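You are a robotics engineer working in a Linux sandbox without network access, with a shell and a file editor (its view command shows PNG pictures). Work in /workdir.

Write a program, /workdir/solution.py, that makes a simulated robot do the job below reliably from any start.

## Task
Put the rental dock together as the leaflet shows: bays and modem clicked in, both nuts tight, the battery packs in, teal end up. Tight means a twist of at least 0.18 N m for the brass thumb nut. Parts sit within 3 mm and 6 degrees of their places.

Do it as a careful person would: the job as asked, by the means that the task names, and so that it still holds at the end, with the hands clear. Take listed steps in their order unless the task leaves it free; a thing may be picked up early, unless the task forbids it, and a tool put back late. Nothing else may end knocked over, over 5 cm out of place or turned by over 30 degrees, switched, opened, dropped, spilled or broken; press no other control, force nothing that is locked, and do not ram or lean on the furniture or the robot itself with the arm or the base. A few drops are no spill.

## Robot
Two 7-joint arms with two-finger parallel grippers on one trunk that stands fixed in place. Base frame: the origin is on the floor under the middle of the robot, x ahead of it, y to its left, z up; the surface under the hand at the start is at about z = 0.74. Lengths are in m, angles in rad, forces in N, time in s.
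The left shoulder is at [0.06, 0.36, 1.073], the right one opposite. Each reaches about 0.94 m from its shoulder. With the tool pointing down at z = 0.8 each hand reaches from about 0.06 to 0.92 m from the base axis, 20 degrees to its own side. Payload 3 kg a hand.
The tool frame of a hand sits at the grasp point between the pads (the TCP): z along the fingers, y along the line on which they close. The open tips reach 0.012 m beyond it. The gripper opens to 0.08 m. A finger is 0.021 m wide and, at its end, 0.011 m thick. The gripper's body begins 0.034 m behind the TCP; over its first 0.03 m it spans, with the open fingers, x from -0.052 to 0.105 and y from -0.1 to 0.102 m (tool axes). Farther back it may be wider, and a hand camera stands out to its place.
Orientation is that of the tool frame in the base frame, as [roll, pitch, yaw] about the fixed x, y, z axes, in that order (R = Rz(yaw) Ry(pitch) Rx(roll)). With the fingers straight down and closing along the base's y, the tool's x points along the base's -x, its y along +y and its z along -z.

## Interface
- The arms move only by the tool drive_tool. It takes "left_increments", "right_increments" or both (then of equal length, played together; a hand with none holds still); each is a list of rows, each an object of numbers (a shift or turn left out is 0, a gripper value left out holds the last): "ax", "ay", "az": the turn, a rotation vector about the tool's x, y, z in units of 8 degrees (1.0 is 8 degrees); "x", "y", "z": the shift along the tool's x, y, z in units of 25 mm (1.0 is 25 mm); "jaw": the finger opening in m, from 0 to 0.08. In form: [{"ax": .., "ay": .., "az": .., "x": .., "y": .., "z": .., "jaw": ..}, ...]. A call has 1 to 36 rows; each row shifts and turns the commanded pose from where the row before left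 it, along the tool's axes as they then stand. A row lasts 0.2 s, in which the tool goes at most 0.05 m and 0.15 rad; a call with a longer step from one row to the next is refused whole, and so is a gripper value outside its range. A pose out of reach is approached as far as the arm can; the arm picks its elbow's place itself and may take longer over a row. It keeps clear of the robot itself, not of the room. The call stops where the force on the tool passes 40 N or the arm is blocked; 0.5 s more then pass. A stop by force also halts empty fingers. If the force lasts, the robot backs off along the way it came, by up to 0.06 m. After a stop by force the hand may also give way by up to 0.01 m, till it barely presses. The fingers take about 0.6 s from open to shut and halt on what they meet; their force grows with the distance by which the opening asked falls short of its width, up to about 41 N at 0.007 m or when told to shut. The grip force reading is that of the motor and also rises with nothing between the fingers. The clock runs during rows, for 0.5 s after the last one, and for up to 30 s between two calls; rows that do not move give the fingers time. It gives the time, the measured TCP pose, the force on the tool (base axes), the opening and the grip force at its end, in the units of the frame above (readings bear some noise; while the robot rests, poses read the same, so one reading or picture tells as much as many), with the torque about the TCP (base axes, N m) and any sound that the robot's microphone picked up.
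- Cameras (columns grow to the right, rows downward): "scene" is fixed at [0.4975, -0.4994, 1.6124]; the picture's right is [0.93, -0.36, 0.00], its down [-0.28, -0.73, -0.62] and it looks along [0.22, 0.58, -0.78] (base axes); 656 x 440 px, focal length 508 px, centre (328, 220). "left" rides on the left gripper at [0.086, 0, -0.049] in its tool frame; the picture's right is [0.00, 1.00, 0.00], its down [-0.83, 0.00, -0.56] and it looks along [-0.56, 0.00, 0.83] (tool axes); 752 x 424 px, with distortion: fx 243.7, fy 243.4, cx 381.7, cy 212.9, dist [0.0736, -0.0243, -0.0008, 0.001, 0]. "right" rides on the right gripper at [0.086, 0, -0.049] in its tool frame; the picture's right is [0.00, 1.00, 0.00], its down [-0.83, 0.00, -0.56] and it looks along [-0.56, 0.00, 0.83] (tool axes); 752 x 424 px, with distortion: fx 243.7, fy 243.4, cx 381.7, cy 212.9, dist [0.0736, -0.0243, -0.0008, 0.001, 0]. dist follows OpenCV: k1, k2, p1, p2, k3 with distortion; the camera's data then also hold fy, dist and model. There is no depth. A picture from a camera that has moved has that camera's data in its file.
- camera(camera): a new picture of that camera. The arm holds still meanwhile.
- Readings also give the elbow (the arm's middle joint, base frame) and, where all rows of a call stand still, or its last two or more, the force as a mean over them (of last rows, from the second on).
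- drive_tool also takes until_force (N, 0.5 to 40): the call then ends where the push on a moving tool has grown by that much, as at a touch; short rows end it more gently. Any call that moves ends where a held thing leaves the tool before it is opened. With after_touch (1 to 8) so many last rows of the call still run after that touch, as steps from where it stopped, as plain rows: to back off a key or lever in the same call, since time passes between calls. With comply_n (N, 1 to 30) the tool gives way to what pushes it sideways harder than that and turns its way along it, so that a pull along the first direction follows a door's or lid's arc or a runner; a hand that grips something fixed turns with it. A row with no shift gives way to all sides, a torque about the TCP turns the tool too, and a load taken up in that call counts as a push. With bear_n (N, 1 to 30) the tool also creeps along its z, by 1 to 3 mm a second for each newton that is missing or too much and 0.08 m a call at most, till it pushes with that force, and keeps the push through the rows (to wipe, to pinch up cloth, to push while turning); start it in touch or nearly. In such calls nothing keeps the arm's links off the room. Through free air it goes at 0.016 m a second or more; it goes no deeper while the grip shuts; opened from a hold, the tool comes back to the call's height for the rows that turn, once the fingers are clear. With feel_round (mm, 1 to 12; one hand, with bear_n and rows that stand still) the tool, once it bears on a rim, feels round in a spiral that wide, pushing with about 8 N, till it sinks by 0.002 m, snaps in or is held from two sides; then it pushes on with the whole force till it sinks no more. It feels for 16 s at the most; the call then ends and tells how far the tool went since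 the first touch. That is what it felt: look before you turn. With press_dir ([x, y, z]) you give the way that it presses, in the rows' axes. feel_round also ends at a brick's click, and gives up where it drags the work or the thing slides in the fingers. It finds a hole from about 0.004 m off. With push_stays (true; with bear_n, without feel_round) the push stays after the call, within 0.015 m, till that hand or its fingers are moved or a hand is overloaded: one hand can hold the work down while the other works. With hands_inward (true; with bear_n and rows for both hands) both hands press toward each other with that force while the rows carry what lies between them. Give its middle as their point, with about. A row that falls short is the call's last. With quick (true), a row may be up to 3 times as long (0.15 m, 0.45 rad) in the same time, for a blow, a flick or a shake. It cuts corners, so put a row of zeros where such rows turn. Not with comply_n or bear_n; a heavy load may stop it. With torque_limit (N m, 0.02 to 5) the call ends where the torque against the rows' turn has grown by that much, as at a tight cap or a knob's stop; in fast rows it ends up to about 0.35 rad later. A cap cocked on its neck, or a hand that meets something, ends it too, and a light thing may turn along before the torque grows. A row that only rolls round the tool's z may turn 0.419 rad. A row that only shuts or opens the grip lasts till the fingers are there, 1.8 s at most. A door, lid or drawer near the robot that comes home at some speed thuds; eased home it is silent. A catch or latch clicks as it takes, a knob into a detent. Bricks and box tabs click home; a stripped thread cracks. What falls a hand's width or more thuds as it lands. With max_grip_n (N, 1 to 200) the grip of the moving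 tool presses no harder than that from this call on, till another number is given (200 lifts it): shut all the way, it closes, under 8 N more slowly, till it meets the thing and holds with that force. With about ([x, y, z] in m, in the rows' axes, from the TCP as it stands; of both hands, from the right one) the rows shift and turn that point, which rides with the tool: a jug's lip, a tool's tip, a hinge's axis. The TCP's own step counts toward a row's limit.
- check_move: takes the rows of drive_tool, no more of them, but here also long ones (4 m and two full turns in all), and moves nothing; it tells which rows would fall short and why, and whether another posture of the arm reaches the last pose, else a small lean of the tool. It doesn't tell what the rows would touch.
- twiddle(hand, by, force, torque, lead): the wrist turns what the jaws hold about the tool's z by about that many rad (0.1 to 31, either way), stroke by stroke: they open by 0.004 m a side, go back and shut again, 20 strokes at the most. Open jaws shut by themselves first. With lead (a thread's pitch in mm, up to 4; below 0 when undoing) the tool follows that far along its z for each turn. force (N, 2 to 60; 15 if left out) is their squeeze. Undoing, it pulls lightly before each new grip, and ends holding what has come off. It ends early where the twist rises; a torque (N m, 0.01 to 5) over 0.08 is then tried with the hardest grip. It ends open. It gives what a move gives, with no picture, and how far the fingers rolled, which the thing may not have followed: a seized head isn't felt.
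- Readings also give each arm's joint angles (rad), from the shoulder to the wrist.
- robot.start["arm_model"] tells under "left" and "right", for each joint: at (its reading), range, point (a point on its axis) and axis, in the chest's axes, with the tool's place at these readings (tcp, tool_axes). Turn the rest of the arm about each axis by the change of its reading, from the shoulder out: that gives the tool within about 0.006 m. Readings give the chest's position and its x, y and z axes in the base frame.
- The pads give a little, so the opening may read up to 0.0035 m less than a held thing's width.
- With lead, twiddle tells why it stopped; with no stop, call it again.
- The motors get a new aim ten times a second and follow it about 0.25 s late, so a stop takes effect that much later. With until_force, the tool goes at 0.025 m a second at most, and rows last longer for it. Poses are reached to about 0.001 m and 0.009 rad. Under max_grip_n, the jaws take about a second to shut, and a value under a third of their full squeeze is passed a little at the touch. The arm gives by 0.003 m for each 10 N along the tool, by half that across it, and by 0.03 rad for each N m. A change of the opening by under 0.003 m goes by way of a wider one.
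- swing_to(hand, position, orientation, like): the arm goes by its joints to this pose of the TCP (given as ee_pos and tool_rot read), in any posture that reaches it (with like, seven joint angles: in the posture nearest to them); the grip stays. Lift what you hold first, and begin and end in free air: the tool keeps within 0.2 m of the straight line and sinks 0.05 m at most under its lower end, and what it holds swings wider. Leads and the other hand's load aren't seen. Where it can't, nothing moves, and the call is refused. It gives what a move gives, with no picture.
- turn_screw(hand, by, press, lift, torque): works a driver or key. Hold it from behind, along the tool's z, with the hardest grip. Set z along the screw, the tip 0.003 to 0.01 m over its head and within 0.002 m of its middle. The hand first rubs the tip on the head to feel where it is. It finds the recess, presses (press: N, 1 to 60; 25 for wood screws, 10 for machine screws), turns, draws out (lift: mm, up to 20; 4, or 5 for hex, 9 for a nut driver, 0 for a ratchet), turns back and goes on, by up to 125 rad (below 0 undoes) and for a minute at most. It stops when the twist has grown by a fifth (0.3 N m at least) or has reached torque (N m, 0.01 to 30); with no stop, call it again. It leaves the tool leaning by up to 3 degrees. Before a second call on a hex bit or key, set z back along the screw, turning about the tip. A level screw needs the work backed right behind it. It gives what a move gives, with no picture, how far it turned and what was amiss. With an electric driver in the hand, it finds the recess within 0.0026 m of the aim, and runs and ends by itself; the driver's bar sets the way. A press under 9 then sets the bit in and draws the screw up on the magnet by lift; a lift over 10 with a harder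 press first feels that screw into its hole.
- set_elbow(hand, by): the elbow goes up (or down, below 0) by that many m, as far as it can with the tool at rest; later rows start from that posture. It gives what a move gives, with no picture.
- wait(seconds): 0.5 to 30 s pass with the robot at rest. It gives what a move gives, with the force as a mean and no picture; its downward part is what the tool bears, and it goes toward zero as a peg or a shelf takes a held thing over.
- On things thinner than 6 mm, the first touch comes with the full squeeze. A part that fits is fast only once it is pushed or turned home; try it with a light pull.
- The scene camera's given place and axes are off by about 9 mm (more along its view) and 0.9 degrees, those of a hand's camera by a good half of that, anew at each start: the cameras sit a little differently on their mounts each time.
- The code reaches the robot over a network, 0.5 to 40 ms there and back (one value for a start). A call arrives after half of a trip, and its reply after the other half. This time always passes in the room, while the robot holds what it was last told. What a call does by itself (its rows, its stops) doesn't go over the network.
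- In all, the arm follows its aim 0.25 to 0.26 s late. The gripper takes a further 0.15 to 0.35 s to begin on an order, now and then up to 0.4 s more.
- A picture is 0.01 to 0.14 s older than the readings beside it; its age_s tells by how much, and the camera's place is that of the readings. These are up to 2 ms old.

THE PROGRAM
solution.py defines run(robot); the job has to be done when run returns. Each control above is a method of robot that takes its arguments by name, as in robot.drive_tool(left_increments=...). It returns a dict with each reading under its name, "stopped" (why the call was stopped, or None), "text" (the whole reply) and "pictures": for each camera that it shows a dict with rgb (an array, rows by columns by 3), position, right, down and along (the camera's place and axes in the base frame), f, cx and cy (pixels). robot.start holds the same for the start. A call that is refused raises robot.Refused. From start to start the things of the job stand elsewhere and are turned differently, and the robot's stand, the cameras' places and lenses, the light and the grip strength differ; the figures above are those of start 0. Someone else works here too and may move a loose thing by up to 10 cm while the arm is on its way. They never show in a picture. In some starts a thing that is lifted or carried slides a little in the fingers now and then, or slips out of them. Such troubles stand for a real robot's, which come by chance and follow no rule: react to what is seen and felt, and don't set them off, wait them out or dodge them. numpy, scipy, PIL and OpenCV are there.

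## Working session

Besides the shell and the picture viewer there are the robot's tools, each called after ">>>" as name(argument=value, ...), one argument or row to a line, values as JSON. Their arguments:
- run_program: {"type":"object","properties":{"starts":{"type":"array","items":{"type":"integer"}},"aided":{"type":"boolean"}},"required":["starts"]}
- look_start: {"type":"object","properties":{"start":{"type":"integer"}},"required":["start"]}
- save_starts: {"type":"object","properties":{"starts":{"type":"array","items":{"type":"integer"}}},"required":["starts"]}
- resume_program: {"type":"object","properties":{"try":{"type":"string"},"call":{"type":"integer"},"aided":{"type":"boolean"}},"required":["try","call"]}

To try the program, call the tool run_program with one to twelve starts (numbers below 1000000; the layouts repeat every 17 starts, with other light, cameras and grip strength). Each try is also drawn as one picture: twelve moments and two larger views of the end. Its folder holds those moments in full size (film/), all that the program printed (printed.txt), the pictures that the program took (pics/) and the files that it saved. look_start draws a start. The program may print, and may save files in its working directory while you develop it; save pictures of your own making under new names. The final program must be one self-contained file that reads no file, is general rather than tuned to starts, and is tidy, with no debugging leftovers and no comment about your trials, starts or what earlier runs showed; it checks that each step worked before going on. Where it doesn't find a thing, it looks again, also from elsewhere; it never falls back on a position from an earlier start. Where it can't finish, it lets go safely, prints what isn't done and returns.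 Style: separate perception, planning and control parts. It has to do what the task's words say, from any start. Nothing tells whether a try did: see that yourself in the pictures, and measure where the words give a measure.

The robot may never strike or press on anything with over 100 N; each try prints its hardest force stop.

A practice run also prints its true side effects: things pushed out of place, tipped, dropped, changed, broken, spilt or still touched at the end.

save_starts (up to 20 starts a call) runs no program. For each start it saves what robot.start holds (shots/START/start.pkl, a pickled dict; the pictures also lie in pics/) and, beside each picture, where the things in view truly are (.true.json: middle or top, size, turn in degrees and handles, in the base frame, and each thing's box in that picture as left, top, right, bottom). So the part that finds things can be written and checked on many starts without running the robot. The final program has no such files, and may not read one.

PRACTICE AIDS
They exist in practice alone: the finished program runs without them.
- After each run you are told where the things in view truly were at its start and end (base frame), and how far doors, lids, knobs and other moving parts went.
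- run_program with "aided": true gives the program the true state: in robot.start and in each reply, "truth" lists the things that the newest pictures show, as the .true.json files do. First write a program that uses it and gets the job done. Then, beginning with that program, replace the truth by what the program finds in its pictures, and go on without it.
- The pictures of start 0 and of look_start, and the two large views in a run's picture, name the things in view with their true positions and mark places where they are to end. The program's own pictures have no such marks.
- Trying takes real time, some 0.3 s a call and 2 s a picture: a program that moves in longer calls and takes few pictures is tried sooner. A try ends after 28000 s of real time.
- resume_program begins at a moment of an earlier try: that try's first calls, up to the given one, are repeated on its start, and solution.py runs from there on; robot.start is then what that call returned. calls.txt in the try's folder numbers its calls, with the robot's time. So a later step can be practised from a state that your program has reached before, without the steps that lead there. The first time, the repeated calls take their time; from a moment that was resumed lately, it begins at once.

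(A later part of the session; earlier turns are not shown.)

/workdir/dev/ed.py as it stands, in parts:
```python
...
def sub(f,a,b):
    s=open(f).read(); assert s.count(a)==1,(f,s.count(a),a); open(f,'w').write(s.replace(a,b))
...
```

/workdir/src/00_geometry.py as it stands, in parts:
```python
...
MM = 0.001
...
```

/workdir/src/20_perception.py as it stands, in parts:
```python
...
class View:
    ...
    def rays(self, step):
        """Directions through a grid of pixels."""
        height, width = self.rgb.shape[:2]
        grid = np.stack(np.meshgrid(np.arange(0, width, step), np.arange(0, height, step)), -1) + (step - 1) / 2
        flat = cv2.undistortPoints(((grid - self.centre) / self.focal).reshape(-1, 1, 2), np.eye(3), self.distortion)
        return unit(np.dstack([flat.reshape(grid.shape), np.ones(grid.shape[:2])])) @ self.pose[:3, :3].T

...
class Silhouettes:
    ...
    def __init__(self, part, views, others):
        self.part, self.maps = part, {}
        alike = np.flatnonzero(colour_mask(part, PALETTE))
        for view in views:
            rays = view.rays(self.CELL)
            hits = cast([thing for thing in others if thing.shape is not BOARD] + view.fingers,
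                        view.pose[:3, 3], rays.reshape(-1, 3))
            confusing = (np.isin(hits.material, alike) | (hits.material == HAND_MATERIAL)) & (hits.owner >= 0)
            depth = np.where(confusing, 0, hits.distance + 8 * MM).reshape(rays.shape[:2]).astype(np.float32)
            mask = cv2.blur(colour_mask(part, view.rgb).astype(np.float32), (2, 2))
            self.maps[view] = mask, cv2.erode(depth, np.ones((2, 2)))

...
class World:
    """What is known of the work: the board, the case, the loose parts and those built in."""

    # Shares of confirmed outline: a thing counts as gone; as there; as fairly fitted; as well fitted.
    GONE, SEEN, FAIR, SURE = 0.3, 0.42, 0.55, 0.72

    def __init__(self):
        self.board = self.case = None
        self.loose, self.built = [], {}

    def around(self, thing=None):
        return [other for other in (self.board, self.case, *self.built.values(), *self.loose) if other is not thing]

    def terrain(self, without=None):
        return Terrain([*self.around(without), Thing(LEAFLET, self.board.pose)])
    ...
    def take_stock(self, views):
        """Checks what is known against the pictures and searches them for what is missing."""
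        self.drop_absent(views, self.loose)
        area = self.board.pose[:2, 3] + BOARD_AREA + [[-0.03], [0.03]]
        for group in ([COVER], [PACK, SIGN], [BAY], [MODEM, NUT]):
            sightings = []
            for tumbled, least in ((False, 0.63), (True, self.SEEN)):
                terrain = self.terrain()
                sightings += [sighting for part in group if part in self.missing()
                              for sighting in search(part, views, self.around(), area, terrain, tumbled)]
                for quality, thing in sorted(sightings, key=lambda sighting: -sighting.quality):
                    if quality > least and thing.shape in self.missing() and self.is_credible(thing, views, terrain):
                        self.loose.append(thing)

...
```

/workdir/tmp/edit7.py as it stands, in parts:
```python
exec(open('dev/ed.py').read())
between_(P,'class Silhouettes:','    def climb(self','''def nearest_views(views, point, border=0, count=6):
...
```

```bash
cd /workdir && cat src/30_planning.py; cat dev/hook.py; cat dev/drop.py; cat mk.py
```

```text
# ======================================================================================
# Planning: which hand takes a part how, where it may rest on the way, and the paths.
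# ======================================================================================

SHOULDERS = {"left": np.array([0.06, 0.36, 1.073]), "right": np.array([0.06, -0.36, 1.073])}
DOWN = np.diag([-1.0, 1, -1, 1])
PARKING = {side: shift([0.38, np.sign(shoulder[1]) * 0.5, 1.08]) @ DOWN for side, shoulder in SHOULDERS.items()}
YAW_RANGE = 2.86  # to either side of the wrist's middle
CAMERA_PLACE, CAMERA_AXIS = np.array([0.086, 0, -0.049]), np.array([-0.56, 0, 0.828])
HOVER = 0.09
STROKE_STEP = 0.14


def raised(pose, height):
    return shift(Z * height) @ pose


def hanging(tool):
    """The tool's frame, turned about the line on which the fingers close till its z points down."""
    return tool @ turn(Y * np.arctan2(-tool[2, 0], -tool[2, 2]))


def backed_off(tool, distance):
    """A tool pose moved upward without moving along the line on which the fingers close."""
    return shift(hanging(tool)[:3, 2] * -distance) @ tool


def middle_yaw(side, positions):
    """The hand's yaw at which its last joint is in the middle of its range."""
    away = positions - SHOULDERS[side]
    return np.arctan2(away[..., 1], away[..., 0]) - np.sign(SHOULDERS[side][1]) * np.pi / 4


def hand_yaw(side, poses):
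    middle = middle_yaw(side, poses[..., :3, 3])
    yaw = np.arctan2(-poses[..., 1, 0] - poses[..., 0, 1], poses[..., 1, 1] - poses[..., 0, 0])
    return middle + wrap(yaw - middle)


def lean(poses):
    return np.arccos(np.clip(-poses[..., 2, 2], -1, 1))


def reach_left(side, poses):
    """How much farther the arm could stretch at these poses of its tool."""
    axis = poses[..., :3, 2]
    wrist = poses[..., :3, 3] - 0.207 * axis - SHOULDERS[side]
    along = dot(wrist, axis)
    return 0.719 - np.hypot(along, np.linalg.norm(wrist - along[..., None] * axis, axis=-1) - 0.088)


def strain(side, poses):
    """A cost of tool poses that grows with lean and near the arm's limits; infinite beyond them."""
    reach = np.minimum(reach_left(side, poses), reach_left(side, raised(poses, HOVER)))
    yaw = YAW_RANGE - abs(hand_yaw(side, poses) - middle_yaw(side, poses[..., :3, 3]))
    cost = lean(poses) ** 2 + 0.3 * np.maximum(1 - reach / 0.025, 0) ** 2 + 0.3 * np.maximum(1 - yaw / 0.5, 0) ** 2
    return np.where((reach > 0.003) & (yaw > 0.08), cost, np.inf)


def between(side, start, end, step, turn_step, ramp=1):
    """Poses along a straight move that keeps the wrist in its range, slow at both ends for ramp rows."""
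    first, last = (np.r_[pose[:3, 3], unit(np.cross(pose[:3, 2], Z)) * lean(pose), hand_yaw(side, pose)]
                   for pose in (start, end))
    change = last - first
    length = max(np.linalg.norm(change[:3]) / step, (np.linalg.norm(change[3:6]) + abs(change[6])) / turn_step)
    speeds = np.zeros(0)
    while speeds.sum() <= length:
        ranks = np.arange(1, len(speeds) + 2)
        speeds = np.minimum(np.minimum(ranks, ranks[::-1]) / ramp, 1)
    states = first + change * (np.cumsum(speeds) / speeds.sum())[:, None]
    return [shift(state[:3]) @ turn(state[3:6]) @ turn(Z * state[6]) @ DOWN for state in states]


def within(shape, points, margin):
    """Which points lie in the boxes round a shape's solids."""
    inside = ((points > shape.low - margin) & (points < shape.high + margin)).all(-1)
    near = points[inside][:, None]
    inside[inside] = ((near > shape.lows - margin) & (near < shape.highs + margin)).all(2).any(1)
    return inside


def leading_points(shape, spacing, balls=()):
    """Points on the front and the sides of a piece of the gripper."""
    ball = BALL_RADIUS * unit(surface(Shape(box("hand", ORIGIN, (20, 20), -10, 10)), 2 * MM))
    points = np.vstack([surface(shape, spacing), *(middle + ball for middle in balls)])
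    buried = within(shape, points + Z * 0.2 * MM, -0.1 * MM)
    for middle in balls:
        buried |= np.linalg.norm(points - middle, axis=1) < BALL_RADIUS - 0.1 * MM
    return points[~buried]


HAND_POINTS = leading_points(HAND, 10 * MM, HAND_BALLS)
FINGER_POINTS = np.array([point - Y * MM for point in leading_points(finger_shape(2 * MM), 5 * MM) if point[1] > 0])


def finger_points(opening):
    return np.vstack([(FINGER_POINTS + Y * opening / 2) * (1, side, 1) for side in (-1, 1)])


def keep_clear(poses, points, blocked, free):
    """Strikes from free the poses that carry any of the points to where they are blocked; few are tried first."""
    for subset in (points[::37], points):
        chosen = np.flatnonzero(free)
        for chunk in np.array_split(chosen, len(chosen) * len(subset) // 100000 + 1) if len(chosen) else ():
            placed = poses[chunk, :3, :3].astype(np.float32) @ subset.T.astype(np.float32)
            placed += poses[chunk, :3, 3:]
            free[chunk] = ~blocked(placed.transpose(0, 2, 1)).any(1)


def hand_fits(tools, openings, blocks_fingers, blocks_body=None):
    free = np.ones(len(tools), bool)
    for side in (-1, 1):
        fingers = tools.copy()
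        fingers[:, :, 3] += side * tools[:, :, 1] * np.reshape(openings, (-1, 1)) / 2
        keep_clear(fingers, FINGER_POINTS * (1, side, 1), blocks_fingers, free)
    if blocks_body:
        keep_clear(tools, HAND_POINTS, blocks_body, free)
    return free


def has_room(terrain, tools, openings, body=True):
    """At which poses the hand is clear of the terrain, and so on the way straight down to them."""
    return hand_fits(tools, openings, lambda points: terrain.gaps(points, terrain.narrow) < 0.4 * MM,
                     body and (lambda points: terrain.gaps(points, terrain.wide) < 4 * MM))


# Where a part can be held: the axis along which the fingers close, the point between
# their tips, the width there, and a cost that puts the better holds first.
HOLDS = {
    BAY: [(Y, (0, 0, 44), 23.4, 0), (Y, (22, 0, 42), 23.4, 0.6), (Y, (29, 0, 25), 23.4, 0.9), (Y, (0, 0, 6), 23.4, 0.9),
          (X, (0, 0, 44), 70.2, 0.5), (X, (0, 0, 33), 70.2, 0.6), (X, (0, 0, 12), 70.2, 0.9),
          (Z, (0, 3, 25), 50, 1), (Z, (26, 3, 25), 50, 1.1)],
    MODEM: [(axis, (0, 0, height), width, cost + extra) for axis, width, cost in ((Y, 30, 0), (X, 14, 0.1))
            for height, extra in ((25, 0), (20, 0.3), (15, 0.7))] + [(Z, (0, 0, 15.5), 31, 1)],
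    NUT: [(Y, (0, 0, 10.5), 26, 0), (Y, (0, 0, 12.5), 26, 0.25), (Y, (0, 0, 8.5), 26, 0.5), (Z, (0, 0, 8), 16, 1)],
    COVER: [(Y, (48.1, 0, 18), 71, 0), (X, (48.1, 0, 18), 18, 1.2)]
    + [(Y, (x, y, 3.5), 19.3, cost) for x, cost in ((6, 0.3), (-12, 0.7)) for y in (-22.5, 22.5)],
    SIGN: [(Y, (0, 0, 101), 56, 0), (Y, (0, 0, 80), 56, 0.4), (Y, (0, 0, 50), 56, 0.8), (Y, (0, 0, 15), 56, 1),
           (X, (0, 0, 101), 3.3, 0.3), (X, (0, 20, 100), 3.3, 0.7), (X, (0, 20, 55), 3.3, 1), (X, (0, 20, 10), 3.3, 1)],
    PACK: [(X, (0, 0, 110), 61.7, 0), (X, (0, 0, 90), 61.7, 0.4), (X, (0, 0, 60), 61.7, 0.6), (X, (0, 0, 25), 61.7, 1),
           (Y, (0, 0, 110), 14.6, 0.1), (Y, (22, 0, 105), 14.6, 0.7), (Y, (22, 0, 60), 14.6, 0.8),
           (Y, (0, 0, 10), 14.6, 1)],
}
# Where that point lies on the pads, as tool x and z, and a cost; the last ones are for the flat card.
BITES = [(0, 6, 0), (0, 3, 0.05), (0, 9.3, 0.15), (-6.5, 8.5, 0.5), (6.5, 8.5, 0.5),
         (0, 11.3, 1), (-9.8, 11.3, 1.5), (9.8, 11.3, 1.5)]
SEATING_LEAN = {BAY: 0.42, MODEM: 0.42, NUT: 1.25, COVER: 0.85, SIGN: 0.95, PACK: 0.95}
RESTING_LEAN, MOST_SLOPE = 1.25, 0.65
WIDE_GAP, NARROW_GAP = 4 * MM, 2 * MM  # between each open finger and the part
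RELAY_COST = 1.0

# A grasp's pose is that of the tool in the part's frame.
Grasp = namedtuple("Grasp", "pose width cost")
Transfer = namedtuple("Transfer", "side thing grasp opening goal final")


def opening_for(width, gap):
    return np.minimum(width + 2 * gap, WIDEST)


@lru_cache(None)
def grasps_of(part):
    """All grasps round each hold in which the open hand is clear of the part, as arrays."""
    grasps = []
    for (axis, anchor, width, cost), flip, pitch in product(HOLDS[part], (1, -1), np.arange(-31, 32) * 0.1):
        along = turn(axis * pitch)[:3, :3] @ (X if axis is Z else -Z)
        pose = shift(np.array(anchor) * MM)
        pose[:3, :3] = np.column_stack([np.cross(flip * axis, along), flip * axis, along])
        grasps += [Grasp(pose @ shift(np.array([-x, 0, -z]) * MM), width * MM, cost + extra)
                   for x, z, extra in BITES[:None if part is SIGN else 5]]
    poses, widths, costs = map(np.array, zip(*grasps))
    fit = hand_fits(poses, opening_for(widths, WIDE_GAP), lambda points: within(part, points, 1.5 * MM),
                    lambda points: within(part, points, 3 * MM))
    return Grasp(poses[fit], widths[fit], costs[fit])


def alike(part, pose):
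    """The poses that are the same to a part as the one given."""
    count = 11 if part.round else 2 if part.half_turn else 1
    return np.array([pose @ turn(Z * 2 * np.pi * k / count) for k in range(count)])


def resembling(tools, poses):
    """How many of the poses each tool pose is near to."""
    return sum((abs(tools - pose)[..., :3, :] < (0.25, 0.25, 0.25, 0.02)).all((-1, -2)) for pose in poses)


class Station:
    """A place of a part, with the cost of each grasp there: by hand, by pose alike and by grasp.

    Tool poses near the shunned ones cost more, and so does turning the sign's other face to the front."""

    def __init__(self, part, pose, terrain, grasps, shunned, most_lean=RESTING_LEAN):
        self.poses = alike(part, pose)
        tools = self.poses[:, None] @ grasps.pose
        usable = (lean(tools) < most_lean) & (abs(tools[..., 2, 1]) < MOST_SLOPE)
        widths = np.broadcast_to(grasps.width, usable.shape)
        usable[usable] = has_room(terrain, tools[usable], opening_for(widths[usable], NARROW_GAP))
        tools = tools[usable]
        tight = ~has_room(terrain, tools, opening_for(widths[usable], WIDE_GAP), body=False)
        self.costs = np.full((len(SHOULDERS), *usable.shape), np.inf, np.float32)
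        self.costs[:, usable] = [strain(side, tools) + tools[:, 2, 1] ** 2 + 0.25 * tight + 3 * resembling(tools, shunned)
                                 for side in SHOULDERS]
        self.costs[:, 1:] += part is SIGN

    def pose_for(self, hand, grasp):
        return self.poses[self.costs[hand, :, grasp].argmin()]


def resting_places(world, thing, terrain):
    """Poses in which a part can be put down: in a free stand, or on the roomiest spots of the board."""
    part, board = thing.shape, world.board
    places = [board.pose @ place for place in STANDS.get(part, ())]
    places = [place for place in places
              if not any(overlap(Thing(part, place), other) for other in world.loose if other is not thing)]
    bare, level, bulky = Terrain([board]), board.pose[2, 3], part is COVER
    room = cv2.distanceTransform((abs(terrain.exact - level - 7 * MM) < 8 * MM).astype(np.uint8), cv2.DIST_L2, 3) * MM
    spots = apply(board.pose, np.array(list(product(range(-80, 260, 20), range(-320, 321, 20), [0]))) * MM)
    for stance in STANCES[part]:
        stance = stance @ shift(-part.middle)
        outside = apply(stance, surface(part.hull, 6 * MM))
        quarters = [(outside[:, :2] * signs > 0.1 * outside[:, :2].max(0)).all(1) for signs in product((-1, 1), repeat=2)]
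        for yaw in np.arange(1 if part.round and tilt(stance) < 0.1 else 8) * np.pi / 4:
            points = spots[:, None] + apply(turn(Z * yaw), outside)
            ground = bare.under(points, bare.exact)
            top = ground.max(1)
            steady = np.all([(ground[:, quarter].max(1) > top - MM) for quarter in quarters], 0)
            free = terrain.under(points, terrain.wide).max(1) < top + MM
            low = (top > level - MM) & (top < level + MM + RAIL_HEIGHT * bulky)
            merit = np.minimum(terrain.under(points, room).min(1), 0.1) - 0.2 * spots[:, 0]
            merit = np.where(steady & free & low, merit - bulky * np.linalg.norm(spots - thing.middle, axis=1), -np.inf)
            for _ in range(20 if bulky else 5):
                best = merit.argmax()
                if np.isfinite(merit[best]):
                    height = top[best] - apply(stance, part.corners)[:, 2].min()
                    places.append(shift(np.r_[spots[best, :2], height]) @ turn(Z * yaw) @ stance)
                merit[np.linalg.norm(spots - spots[best], axis=1) < (0.01 if bulky else 0.09)] = -np.inf
    return places


class Planner:
    """Finds the cheapest chains of transfers that bring a thing to a goal, or with none, to a resting place."""

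    def __init__(self, world, thing, goal, shunned):
        self.world, self.thing, self.shunned = world, thing, shunned
        self.terrain, self.grasps = world.terrain(thing), grasps_of(thing.shape)
        self.start = self._station(thing.pose)
        self.goals = [] if goal is None else [self._station(goal, SEATING_LEAN[thing.shape])]
        self.relays = []

    def _station(self, pose, *most_lean):
        return Station(self.thing.shape, pose, self.terrain, self.grasps, self.shunned, *most_lean)

    def allow_relays(self):
        if np.isfinite(self.start.costs).any():
            self.relays = [self._station(pose) for pose in resting_places(self.world, self.thing, self.terrain)]

    def options(self, hand_costs):
        """The first transfers of chains, as (cost of the chain, planner, station, hand, grasp)."""
        stations = self.goals + self.relays
        if not stations:
            return []
        costs = np.array([station.costs.min(1) for station in stations])
        onward = np.array([0.0] * len(self.goals) + [np.inf if self.goals else 0] * len(self.relays))
        for _ in range(3 * len(self.goals)):
            arrival = (costs + onward[:, None, None]).min(0) + self.grasps.cost
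            onward[1:] = (costs[1:] + arrival).min((1, 2)) + RELAY_COST
        onward += [0.3 * np.linalg.norm((station.poses[0] - self.thing.pose)[:3, 3]) for station in stations]
        totals = costs + onward[:, None, None] + (self.start.costs.min(1) + self.grasps.cost + hand_costs[:, None])
        best = np.argsort(totals, axis=None)[:min(np.isfinite(totals).sum(), 3000)]
        return [(totals[index], self, stations[index[0]], *index[1:])
                for index in zip(*np.unravel_index(best, totals.shape))]

    def transfer(self, station, hand, index):
        start, pose, width = self.start.pose_for(hand, index), self.grasps.pose[index], self.grasps.width[index]
        spin, tool = inverse(self.thing.pose) @ start, start @ pose
        wide = has_room(self.terrain, tool[None], opening_for(width, WIDE_GAP), body=False)[0]
        return Transfer(list(SHOULDERS)[hand], self.thing, Grasp(spin @ pose, width, self.grasps.cost[index]),
                        opening_for(width, WIDE_GAP if wide else NARROW_GAP),
                        station.pose_for(hand, index) @ inverse(spin), station in self.goals)


def plans(world, things, goal, hand_costs, shunned):
    """Transfers that bring one of the things toward a goal, best first; relays are weighed only where they may pay."""
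    planners = [Planner(world, thing, goal, shunned) for thing in things]
    for most in (RELAY_COST + 0.6, np.inf):
        options = [option for planner in planners for option in planner.options(hand_costs) if option[0] < most]
        for _, planner, *choice in sorted(options, key=lambda option: option[0]):
            yield planner.transfer(*choice)
        for planner in planners if np.isfinite(most) else ():
            planner.allow_relays()


def set_downs(world, side, thing, grasp, shunned):
    """Where a thing that is held in a grasp can be put down, best first."""
    terrain, hand = world.terrain(thing), list(SHOULDERS).index(side)
    only = Grasp(*(np.array([field]) for field in grasp))
    stations = [Station(thing.shape, pose, terrain, only, shunned) for pose in resting_places(world, thing, terrain)]
    stations = [station for station in stations if np.isfinite(station.costs[hand].min())]
    return [station.pose_for(hand, 0) for station in sorted(stations, key=lambda station: station.costs[hand].min())]


def route(world, side, start, end, load=None, hold=None):
    """The corners of the lowest safe way between two tool poses: up, across and down; none if there is no way.

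    While a part is missing, the way keeps above all places where it might be."""
    if not world.board:
        return [end]
    terrain, floor = world.terrain(load), BOARD_LEVEL + (0.16 if world.missing() else 0.065)
    points = np.vstack([HAND_POINTS[::2], finger_points(WIDEST)[::5], finger_points(0)[::5],
                        *([apply(hold, load.shape.corners)] if load else [])])
    for height in np.arange(min(start[2, 3], end[2, 3]), 1.2, 0.01):
        first, last = (raised(pose, max(height - pose[2, 3], 0)) for pose in (start, end))
        swept = (apply(pose, points) for pose in [first, *between(side, first, last, 0.012, 0.08)])
        if all(cloud[:, 2].min() > floor and terrain.gaps(cloud, terrain.wide).min() > 0.012 for cloud in swept):
            return [first, last, end]
    return []


def viewpoint(side, target, yaw, slant, distance):
    """A tool pose, high above all parts, whose camera looks at a target from as near as the arm reaches."""
    rotation = turn(Z * yaw) @ turn(Y * (0.595 - slant)) @ DOWN
    pose = shift(target - apply(rotation, CAMERA_PLACE + CAMERA_AXIS * distance)) @ rotation
    pose = raised(pose, max(BOARD_LEVEL + 0.17 - apply(pose, HAND_POINTS)[:, 2].min(), 0.94 - pose[2, 3], 0))
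    homeward = unit((SHOULDERS[side] - pose[:3, 3]) * (1, 1, 0))
    while reach_left(side, pose) < 0.02:
        pose = shift(homeward * 0.01) @ pose
    return pose


def strokes(terrain, seat, opening):
    """The ways to turn a nut on its seat, best first: each a hand and its poses through one clockwise stroke."""
    options, head = [], seat[:3, 3] + Z * 10.5 * MM
    for side, pitch in product(SHOULDERS, (0, -0.3, 0.3)):
        grip = turn(Y * pitch) @ DOWN @ shift(Z * -6 * MM)
        yaws = middle_yaw(side, head) + np.arange(YAW_RANGE - 0.3, 0.3 - YAW_RANGE, -STROKE_STEP)
        poses = np.array([shift(head) @ turn(Z * yaw) @ grip for yaw in yaws])
        free = (reach_left(side, poses) > 0.015) & has_room(terrain, poses, opening)
        for ok, run in groupby(zip(poses, free), key=lambda pair: pair[1]):
            run = np.array([pose for pose, _ in run])
            spare = max(len(run) - 17, 0) // 2
            run = run[spare:len(run) - spare]
            if ok and len(run) > 3:
                merit = len(run) * STROKE_STEP - 1.5 * abs(pitch) + min(reach_left(side, run).min(), 0.1)
                options.append((merit, side, run))
    return [option[1:] for option in sorted(options, key=lambda option: -option[0])]

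# ---------------- dev hook ----------------
import pickle as _pk, time as _tm, traceback as _tb, base64 as _b64
_S=dict(calls=0,pics=0,truth=[],job=None,log=[],views={},follows=[],states=[],t0=_tm.time())
_SH={'case':CASE,'cover':COVER,'bay':BAY,'modem':MODEM,'nut':NUT,'sign':SIGN,'pack':PACK,'board':BOARD}
_NM={v:k for k,v in _SH.items()}
def _log(*a):
    j=_S['job']; _S['log'].append('%4d %5.0f '%(_S['calls'],j.link.readings['clock'] if j else 0)+' '.join(str(x) for x in a))
def _f(v,n=1): return '('+' '.join('%.*f'%(n,x) for x in v)+')'
def _err(t):
    nm={'modem':'plug'}.get(_NM[t.shape],_NM[t.shape]); c=[x for x in _S['truth'] if x['name'].endswith(nm)]
    if not c: return ''
    x=min(c,key=lambda x:np.linalg.norm(np.array(x['centre'])-t.middle))
    dy=0 if t.shape.round else np.degrees(wrap(heading(t.pose)-np.radians(x['yaw']+90),np.pi if t.shape.half_turn else 2*np.pi))
    return 'err%s y%.0f tilt%.1f/%s'%(_f((t.middle-x['centre'])*1e3),dy,np.degrees(tilt(t.pose)),x['tilt'])
class _Robot:
    def __init__(s,r): s.r=r; s.start=r.start; s.Refused=r.Refused
    def __getattr__(s,n):
        def f(**k):
            try: rep=getattr(s.r,n)(**k)
            except s.r.Refused as e: _log('REFUSED',n,e); raise
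            _S['calls']+=1
            if n=='camera': _S['pics']+=1; _S['truth']=rep.get('truth',[])
            elif n=='check_move':
                if 'every row is in' not in rep['text']: _log('check',rep['text'][:200])
            else:
                h='left' if 'left_increments' in k else 'right'; heard=[l for l in rep['text'].split('\n') if 'heard' in l]
                if 'feel_round' in k: _log('   FEEL',[l for l in rep['text'].split('\n') if not l.startswith(('left_','right_','chest','clock'))])
                if rep['stopped'] or heard or k.get('until_force',6) not in (6,7) or 'bear_n' in k or k.get('torque_limit')==0.12: _log('  ',n[:5],h[0],' '.join('%s=%s'%(a[:5],b) for a,b in k.items() if 'incr' not in a and a!='press_dir'),_f(rep[h+'_ee_pos'],4),'F',_f(rep[h+'_wrist_force']),'T%.2f'%rep[h+'_ft_torque'][2],'w',rep[h+'_width'],(rep['stopped'] or '')[:130].replace('stopped in ','').split(';')[0].replace(' (left hand)','').replace(' (right hand)','').replace('the force on the tool changed by as much as was asked','touch'),*heard)
            return rep
        return f
def _wrap(cls,name,before=None,after=None):
    g=getattr(cls,name)
    def f(self,*a,**k):
        c=before(self,*a,**k) if before else None
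        try: r=g(self,*a,**k)
        except Trouble as e:
            if not getattr(e,'seen',0): _log('TROUBLE in',name,e); e.seen=1
            raise
        if after: after(self,r,c,*a,**k)
        return r
    setattr(cls,name,f)
def _snap(w): return dict(board=w.board.pose,case=w.case.pose,loose=[(_NM[t.shape],t.pose) for t in w.loose],built={k:(_NM[t.shape],t.pose) for k,t in w.built.items()})
def _view(s,v,c,pic):
    v.id=len(_S['views']); v.tool=s.pose
    _S['views'][v.id]=dict(side=s.side,pic=_S['pics'],data={k:x for k,x in pic.items() if k!='rgb'},tool=s.pose,opening=s.opening,gain=s.camera.gain,truth=_S['truth'])
_wrap(Arm,'view',after=_view)
def _fb(w,t,views,spread=None,frame=None): return dict(world=_snap(w),index=w.around().index(t),views=[v.id for v in views],spread=spread,frame=frame,before=t.pose,calls=_S['calls'])
def _fa(w,r,c,t,views,spread=None,frame=None):
    c.update(ok=r,after=t.pose); _S['follows'].append(c); g=[t,*w.built.values()] if t is w.case else [t]
    a=agreement(g,views,[o for o in w.around() if o not in g]); m=t.shape.middle
    _log('   follow#%d'%(len(_S['follows'])-1),_NM[t.shape],'held' if frame is not None else '','ok' if r else 'LOST','%.2f/%d'%(a[0]/max(a[1],1),a[1]),'d',_f((apply(t.pose,m)-apply(c['before'],m))*1e3),_f(np.degrees(rotation_between(c['before'],t.pose))),_err(t))
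_wrap(World,'follow',_fb,_fa)
def _sa(w,r,c,views):
    _S['follows'].append(dict(stock=True,world=c[1],views=[v.id for v in views]))
    _log('stock#%d'%(len(_S['follows'])-1),len(views),'views %.0fs'%(_tm.time()-c[0]),'missing',[p.name for p in w.missing()])
    tr=_S['truth']; _S['truth']=[x for v in views for x in _S['views'][v.id]['truth']]
    for t in [w.case]+w.loose:
        if t not in c[2]: _log('      ',_NM[t.shape],_f(t.middle,3),'%.2f'%share([t],views,w.around(t)),_err(t))
    _S['truth']=tr
_wrap(World,'take_stock',lambda w,v:(_tm.time(),_snap(w),list(w.loose)),_sa)
_wrap(World,'spot_case',lambda *a:_tm.time(),lambda w,r,c,v:_log('spot',r,r and _err(w.case),'%.0fs'%(_tm.time()-c)))
_wrap(World,'calibrate',None,lambda w,r,c,v,v2:_log('calib',r,_err(w.case),_f([share([w.case],[x for x in v if x.camera is a.camera],[]) for a in _S['job'].arms.values()],2)))
def _adv(j,step,*a):
    _S['step']=step
    _S['states'].append(dict(calls=_S['calls'],step=step.name,world=_snap(j.world),mounts={h:(a.camera.mount,a.camera.gain) for h,a in j.arms.items()},done=list(j.done))); _log('==',step.name,'state',len(_S['states'])-1,'real %.0f'%(_tm.time()-_S['t0']))
_wrap(Job,'advance',_adv)
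def _ch(j,t,c,step):
    a,b=t.thing.pose@t.grasp.pose,t.goal@t.grasp.pose; _log('plan',t.side,t.thing.shape.name,'direct' if t.final else 'RELAY to '+_f(t.goal[:3,3],3)+' t%.0f'%np.degrees(tilt(t.goal)),'from',_f(t.thing.middle,3),'t%.0f w%.0f o%.0f lean %.1f/%.1f yaw %.1f/%.1f'%(np.degrees(tilt(t.thing.pose)),t.grasp.width*1e3,t.opening*1e3,lean(a),lean(b),hand_yaw(t.side,a),hand_yaw(t.side,b)),'cost %.2f %.0fs'%(t.grasp.cost,_tm.time()-c))
_wrap(Job,'choose',lambda *a:_tm.time(),_ch)
_wrap(Job,'inspect',None,lambda j,r,c,a,t:_log('   inspect',_f((t.middle-apply(j.world.goal(_S['step']),t.shape.middle))*1e3),'tilt %.1f'%np.degrees(tilt(t.pose))))
_wrap(Arm,'take',None,lambda a,r,c,*x:_log('   took',a.opening,a.reading('grasp_force')))
_wrap(Arm,'screw',lambda a,s,h:_log('   screw',a.side,len(s),'lean %.1f h %.1f'%(lean(s[0]),h*1e3)),lambda a,r,c,*x:_log('   twist',r))
_wrap(Job,'hunt',lambda j,place=None:_log('hunt',place))
for _n in ('approach','pick','lower','insert','set_down','tighten','free_hands','survey','review','leave'): _wrap(Job,_n)
_wrap(Job,'__init__',None,lambda j,r,c,robot:_S.update(job=j))
def _restore(w,s):
    w.board=Thing(BOARD,s['board']); w.case=Thing(CASE,s['case']); w.loose=[Thing(_SH[n],p) for n,p in s['loose']]; w.built={k:Thing(_SH[n],p) for k,(n,p) in s['built'].items()}
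_run=run
_RESUME=None; _STOP=None
def run(robot):
    global STEPS
    if _RESUME:
        st=_pk.loads(_b64.b64decode(_RESUME)); STEPS=[s for s in STEPS if s.name not in st['done']]; _S['calls']=st['calls']
        def survey(j):
            _restore(j.world,st['world'])
            for h,a in j.arms.items(): a.camera.mount,a.camera.gain=st['mounts'][h]
        Job.survey=survey
    if _STOP: Job.review=lambda j:None
    if _STOP: STEPS=STEPS[:[s.name for s in STEPS].index(_STOP)+1]
    try: _run(_Robot(robot))
    except Exception: _log(_tb.format_exc()); raise
    finally:
        _log('end real %.0f'%(_tm.time()-_S['t0']))
        open('dev.txt','w').write('\n'.join(_S['log'])+'\n')
        _pk.dump(dict(views=_S['views'],follows=_S['follows'],states=_S['states'],mounts={h:a.camera.mount for h,a in _S['job'].arms.items()}),open('dev.pkl','wb'))

# ---- injected drops (practice only) ----
_D=dict(left=None,rng=None,count={})
_PROB={'bay':0.6,'modem':0.9,'cover':0.9,'nut':0.7,'sign':0.9,'pack':0.7}
_take,_drive=Arm.take,Arm.drive
def _t(a,thing,grasp):
    _take(a,thing,grasp)
    if _D['rng'] is None: _D['rng']=np.random.default_rng(int(np.asarray(a.link.robot.start['pictures']['scene']['rgb'],float).sum())%100000+_SEED)
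    n=_S['step'].name; _D['left']=None
    if n not in _D['count'] and _D['rng'].random()<_PROB[thing.shape.name]: _D['left']=int(_D['rng'].integers(5,34))
    _D['count'][n]=1
def _d(a,rows,**o):
    if a.load and _D['left'] is not None:
        lift=o.get('until_force')==7
        k=0 if o and not lift else _D['left']
        if k<len(rows) and k<36:
            _D['left']=None; rows=[dict(r) for r in rows[:36]]
            if o and not lift: rows=[{}]
            rows[k]['jaw']=float(min(a.opening+0.006,0.08)); _log('INJECT drop at row',k,'of',len(rows),'lift' if lift else 'hover' if o else 'travel',_f(a.load.middle,3))
            _drive(a,rows+[{}]*3,**o); return _drive(a,[{'jaw':0.0}])
        _D['left']-=len(rows)
    return _drive(a,rows,**o)
Arm.take,Arm.drive=_t,_d
Job.tighten=lambda j,step:None
_co=Job.carry_out
def _c(j,step):
    try: _co(j,step)
    except Trouble as e:
        _log('GAVE UP',step.name)
        if step.part in (BAY,COVER): raise
        j.free_hands()
        bad=[t for t in j.world.loose if t.shape is step.part and tilt(t.pose)>0.2]
        KIT[step.part]-=(step.part in j.world.missing())
Job.carry_out=_c
Job.review=lambda j:None
_SEED=0
import sys,glob,pickle,base64
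# mk.py final | dev [stop=NAME] [resume=RUNDIR:STATE] [extra=FILE]
s=''.join(open(f).read() for f in sorted(glob.glob('/workdir/src/*.py')))
o=dict(a.split('=') for a in sys.argv[2:])
if sys.argv[1]=='dev':
    s+=open('/workdir/dev/hook.py').read()
    if 'stop' in o: s+='_STOP=%r\n'%o['stop']
    if 'resume' in o:
        d,k=o['resume'].split(':'); st=pickle.load(open(f'/workdir/runs/{d}/dev.pkl','rb'))['states'][int(k)]
        s+='_RESUME=%r\n'%base64.b64encode(pickle.dumps(st)); print('resume at call',st['calls'],st['step'])
    if 'extra' in o: s+=open(o['extra']).read()
open('/workdir/solution.py','w').write(s); exec(compile(s,'solution.py','exec'),{})
```

```bash
cd /workdir && cat dev/ed.py && python - <<'E'
exec(open('dev/ed.py').read())
sub(P,"""            depth = np.where(confusing, 0, hits.distance + 8 * MM).reshape(rays.shape[:2]).astype(np.float32)
""","""            depth = np.where(confusing, 0, np.minimum(hits.distance + 8 * MM, 2)).reshape(rays.shape[:2])
""")
sub(P,"cv2.erode(depth, np.ones((2, 2)))","cv2.erode(depth.astype(np.float32), np.ones((2, 2)))")
sub(P,"""    GONE, SEEN, FAIR, SURE = 0.3, 0.42, 0.55, 0.72
""","""    GONE, SEEN, FAIR, SURE = 0.3, 0.42, 0.55, 0.72
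    CLEAR = 0.63  # the quality of a sighting that needs no further search
""")
sub(P,"((False, 0.63), (True, self.SEEN))","((False, self.CLEAR), (True, self.SEEN))")
E
python mk.py dev; awk 'length>120 {print FILENAME": "FNR}' src/*.py
```

```text
K,P,L,C,J=['/workdir/src/'+x for x in ('10_kit.py','20_perception.py','30_planning.py','40_control.py','50_job.py')]
G,H='/workdir/src/00_geometry.py','/workdir/dev/hook.py'
def sub(f,a,b):
    s=open(f).read(); assert s.count(a)==1,(f,s.count(a),a); open(f,'w').write(s.replace(a,b))
def between_(f,a,b,new):
    """replace from the start of a up to (not including) b"""
    s=open(f).read(); assert s.count(a)==1,(f,s.count(a),a); i=s.index(a); j=s.index(b,i+1) if b else len(s); open(f,'w').write(s[:i]+new+s[j:])
src/30_planning.py: 203
src/30_planning.py: 223
```

>>> run_program(
  starts=[51,53],
  aided=true,
)

```text
start 51: the program ran to its end; ended at 1109 s after 641 calls; force stops 0; side effects: none; picture: runs/028_start51/film.png
truly, at the start (base frame, m): dock cover middle [0.82, 0.06, 0.771], turned -90.0 degrees; rent sign middle [0.815, -0.2, 0.803], turned -90.0 degrees; slim battery pack middle [0.625, -0.12, 0.808], turned -90.0 degrees; slim battery pack middle [0.625, -0.175, 0.808], turned -90.0 degrees; slim battery pack middle [0.625, -0.23, 0.808], turned -90.0 degrees; charging bay middle [0.607, 0.225, 0.773], turned -66.0 degrees; charging bay middle [0.794, 0.343, 0.773], turned -175.0 degrees; charging bay middle [0.594, 0.43, 0.773], turned 150.0 degrees; modem plug middle [0.556, -0.028, 0.763], turned 30.0 degrees; brass thumb nut middle [0.88, 0.21, 0.756], turned -152.0 degrees; brass thumb nut middle [0.752, 0.389, 0.756], turned 79.0 degrees; rental dock case middle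 [0.65, 0.06, 0.783], turned -90.0 degrees; rental dock board middle [0.735, 0.06, 0.758], turned -90.0 degrees
truly, at the end (base frame, m): dock cover middle [0.649, 0.064, 0.807], turned -91.0 degrees; rent sign middle [0.697, 0.063, 0.855], turned -90.0 degrees; slim battery pack middle [0.635, 0.064, 0.828], turned -91.0 degrees; slim battery pack middle [0.636, 0.108, 0.828], turned -91.0 degrees; slim battery pack middle [0.634, 0.018, 0.828], turned -91.0 degrees; charging bay middle [0.635, 0.109, 0.785], turned -91.0 degrees; charging bay middle [0.635, 0.064, 0.785], turned -91.0 degrees; charging bay middle [0.634, 0.019, 0.785], turned 89.0 degrees; brass thumb nut middle [0.633, -0.031, 0.808], turned 62.0 degrees; brass thumb nut middle [0.636, 0.159, 0.808], turned 81.0 degrees
The dock is put together.

start 53: the program ran to its end; ended at 1326 s after 771 calls; force stops 0; side effects: none; picture: runs/028_start53/film.png
truly, at the start (base frame, m): dock cover middle [0.884, -0.18, 0.77], turned 101.0 degrees; rent sign middle [0.865, -0.35, 0.803], turned -90.0 degrees; slim battery pack middle [0.675, -0.27, 0.808], turned -90.0 degrees; slim battery pack middle [0.675, -0.325, 0.808], turned -90.0 degrees; slim battery pack middle [0.675, -0.38, 0.808], turned -90.0 degrees; charging bay middle [0.651, 0.261, 0.773], turned -172.0 degrees; charging bay middle [0.765, 0.274, 0.773], turned -152.0 degrees; charging bay middle [0.897, 0.122, 0.773], turned 13.0 degrees; modem plug middle [0.594, 0.04, 0.763], turned 161.0 degrees; brass thumb nut middle [0.772, 0.058, 0.756], turned 165.0 degrees; brass thumb nut middle [0.705, 0.313, 0.752], turned -5.0 degrees; rental dock case middle [0.7, -0.09, 0.783], turned -90.0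 degrees; rental dock board middle [0.785, -0.09, 0.758], turned -90.0 degrees
truly, at the end (base frame, m): dock cover middle [0.699, -0.091, 0.807], turned -91.0 degrees; rent sign middle [0.745, -0.091, 0.855], turned -90.0 degrees; slim battery pack middle [0.685, -0.09, 0.828], turned -90.0 degrees; slim battery pack middle [0.685, -0.047, 0.828], turned -90.0 degrees; slim battery pack middle [0.684, -0.136, 0.828], turned 90.0 degrees; charging bay middle [0.685, -0.046, 0.785], turned 89.0 degrees; charging bay middle [0.684, -0.091, 0.785], turned -90.0 degrees; charging bay middle [0.684, -0.135, 0.785], turned 90.0 degrees; brass thumb nut middle [0.685, 0.005, 0.808], turned -110.0 degrees; brass thumb nut middle [0.684, -0.185, 0.808], turned -141.0 degrees
bay 1: something has changed round the bay
The dock is put together.
```

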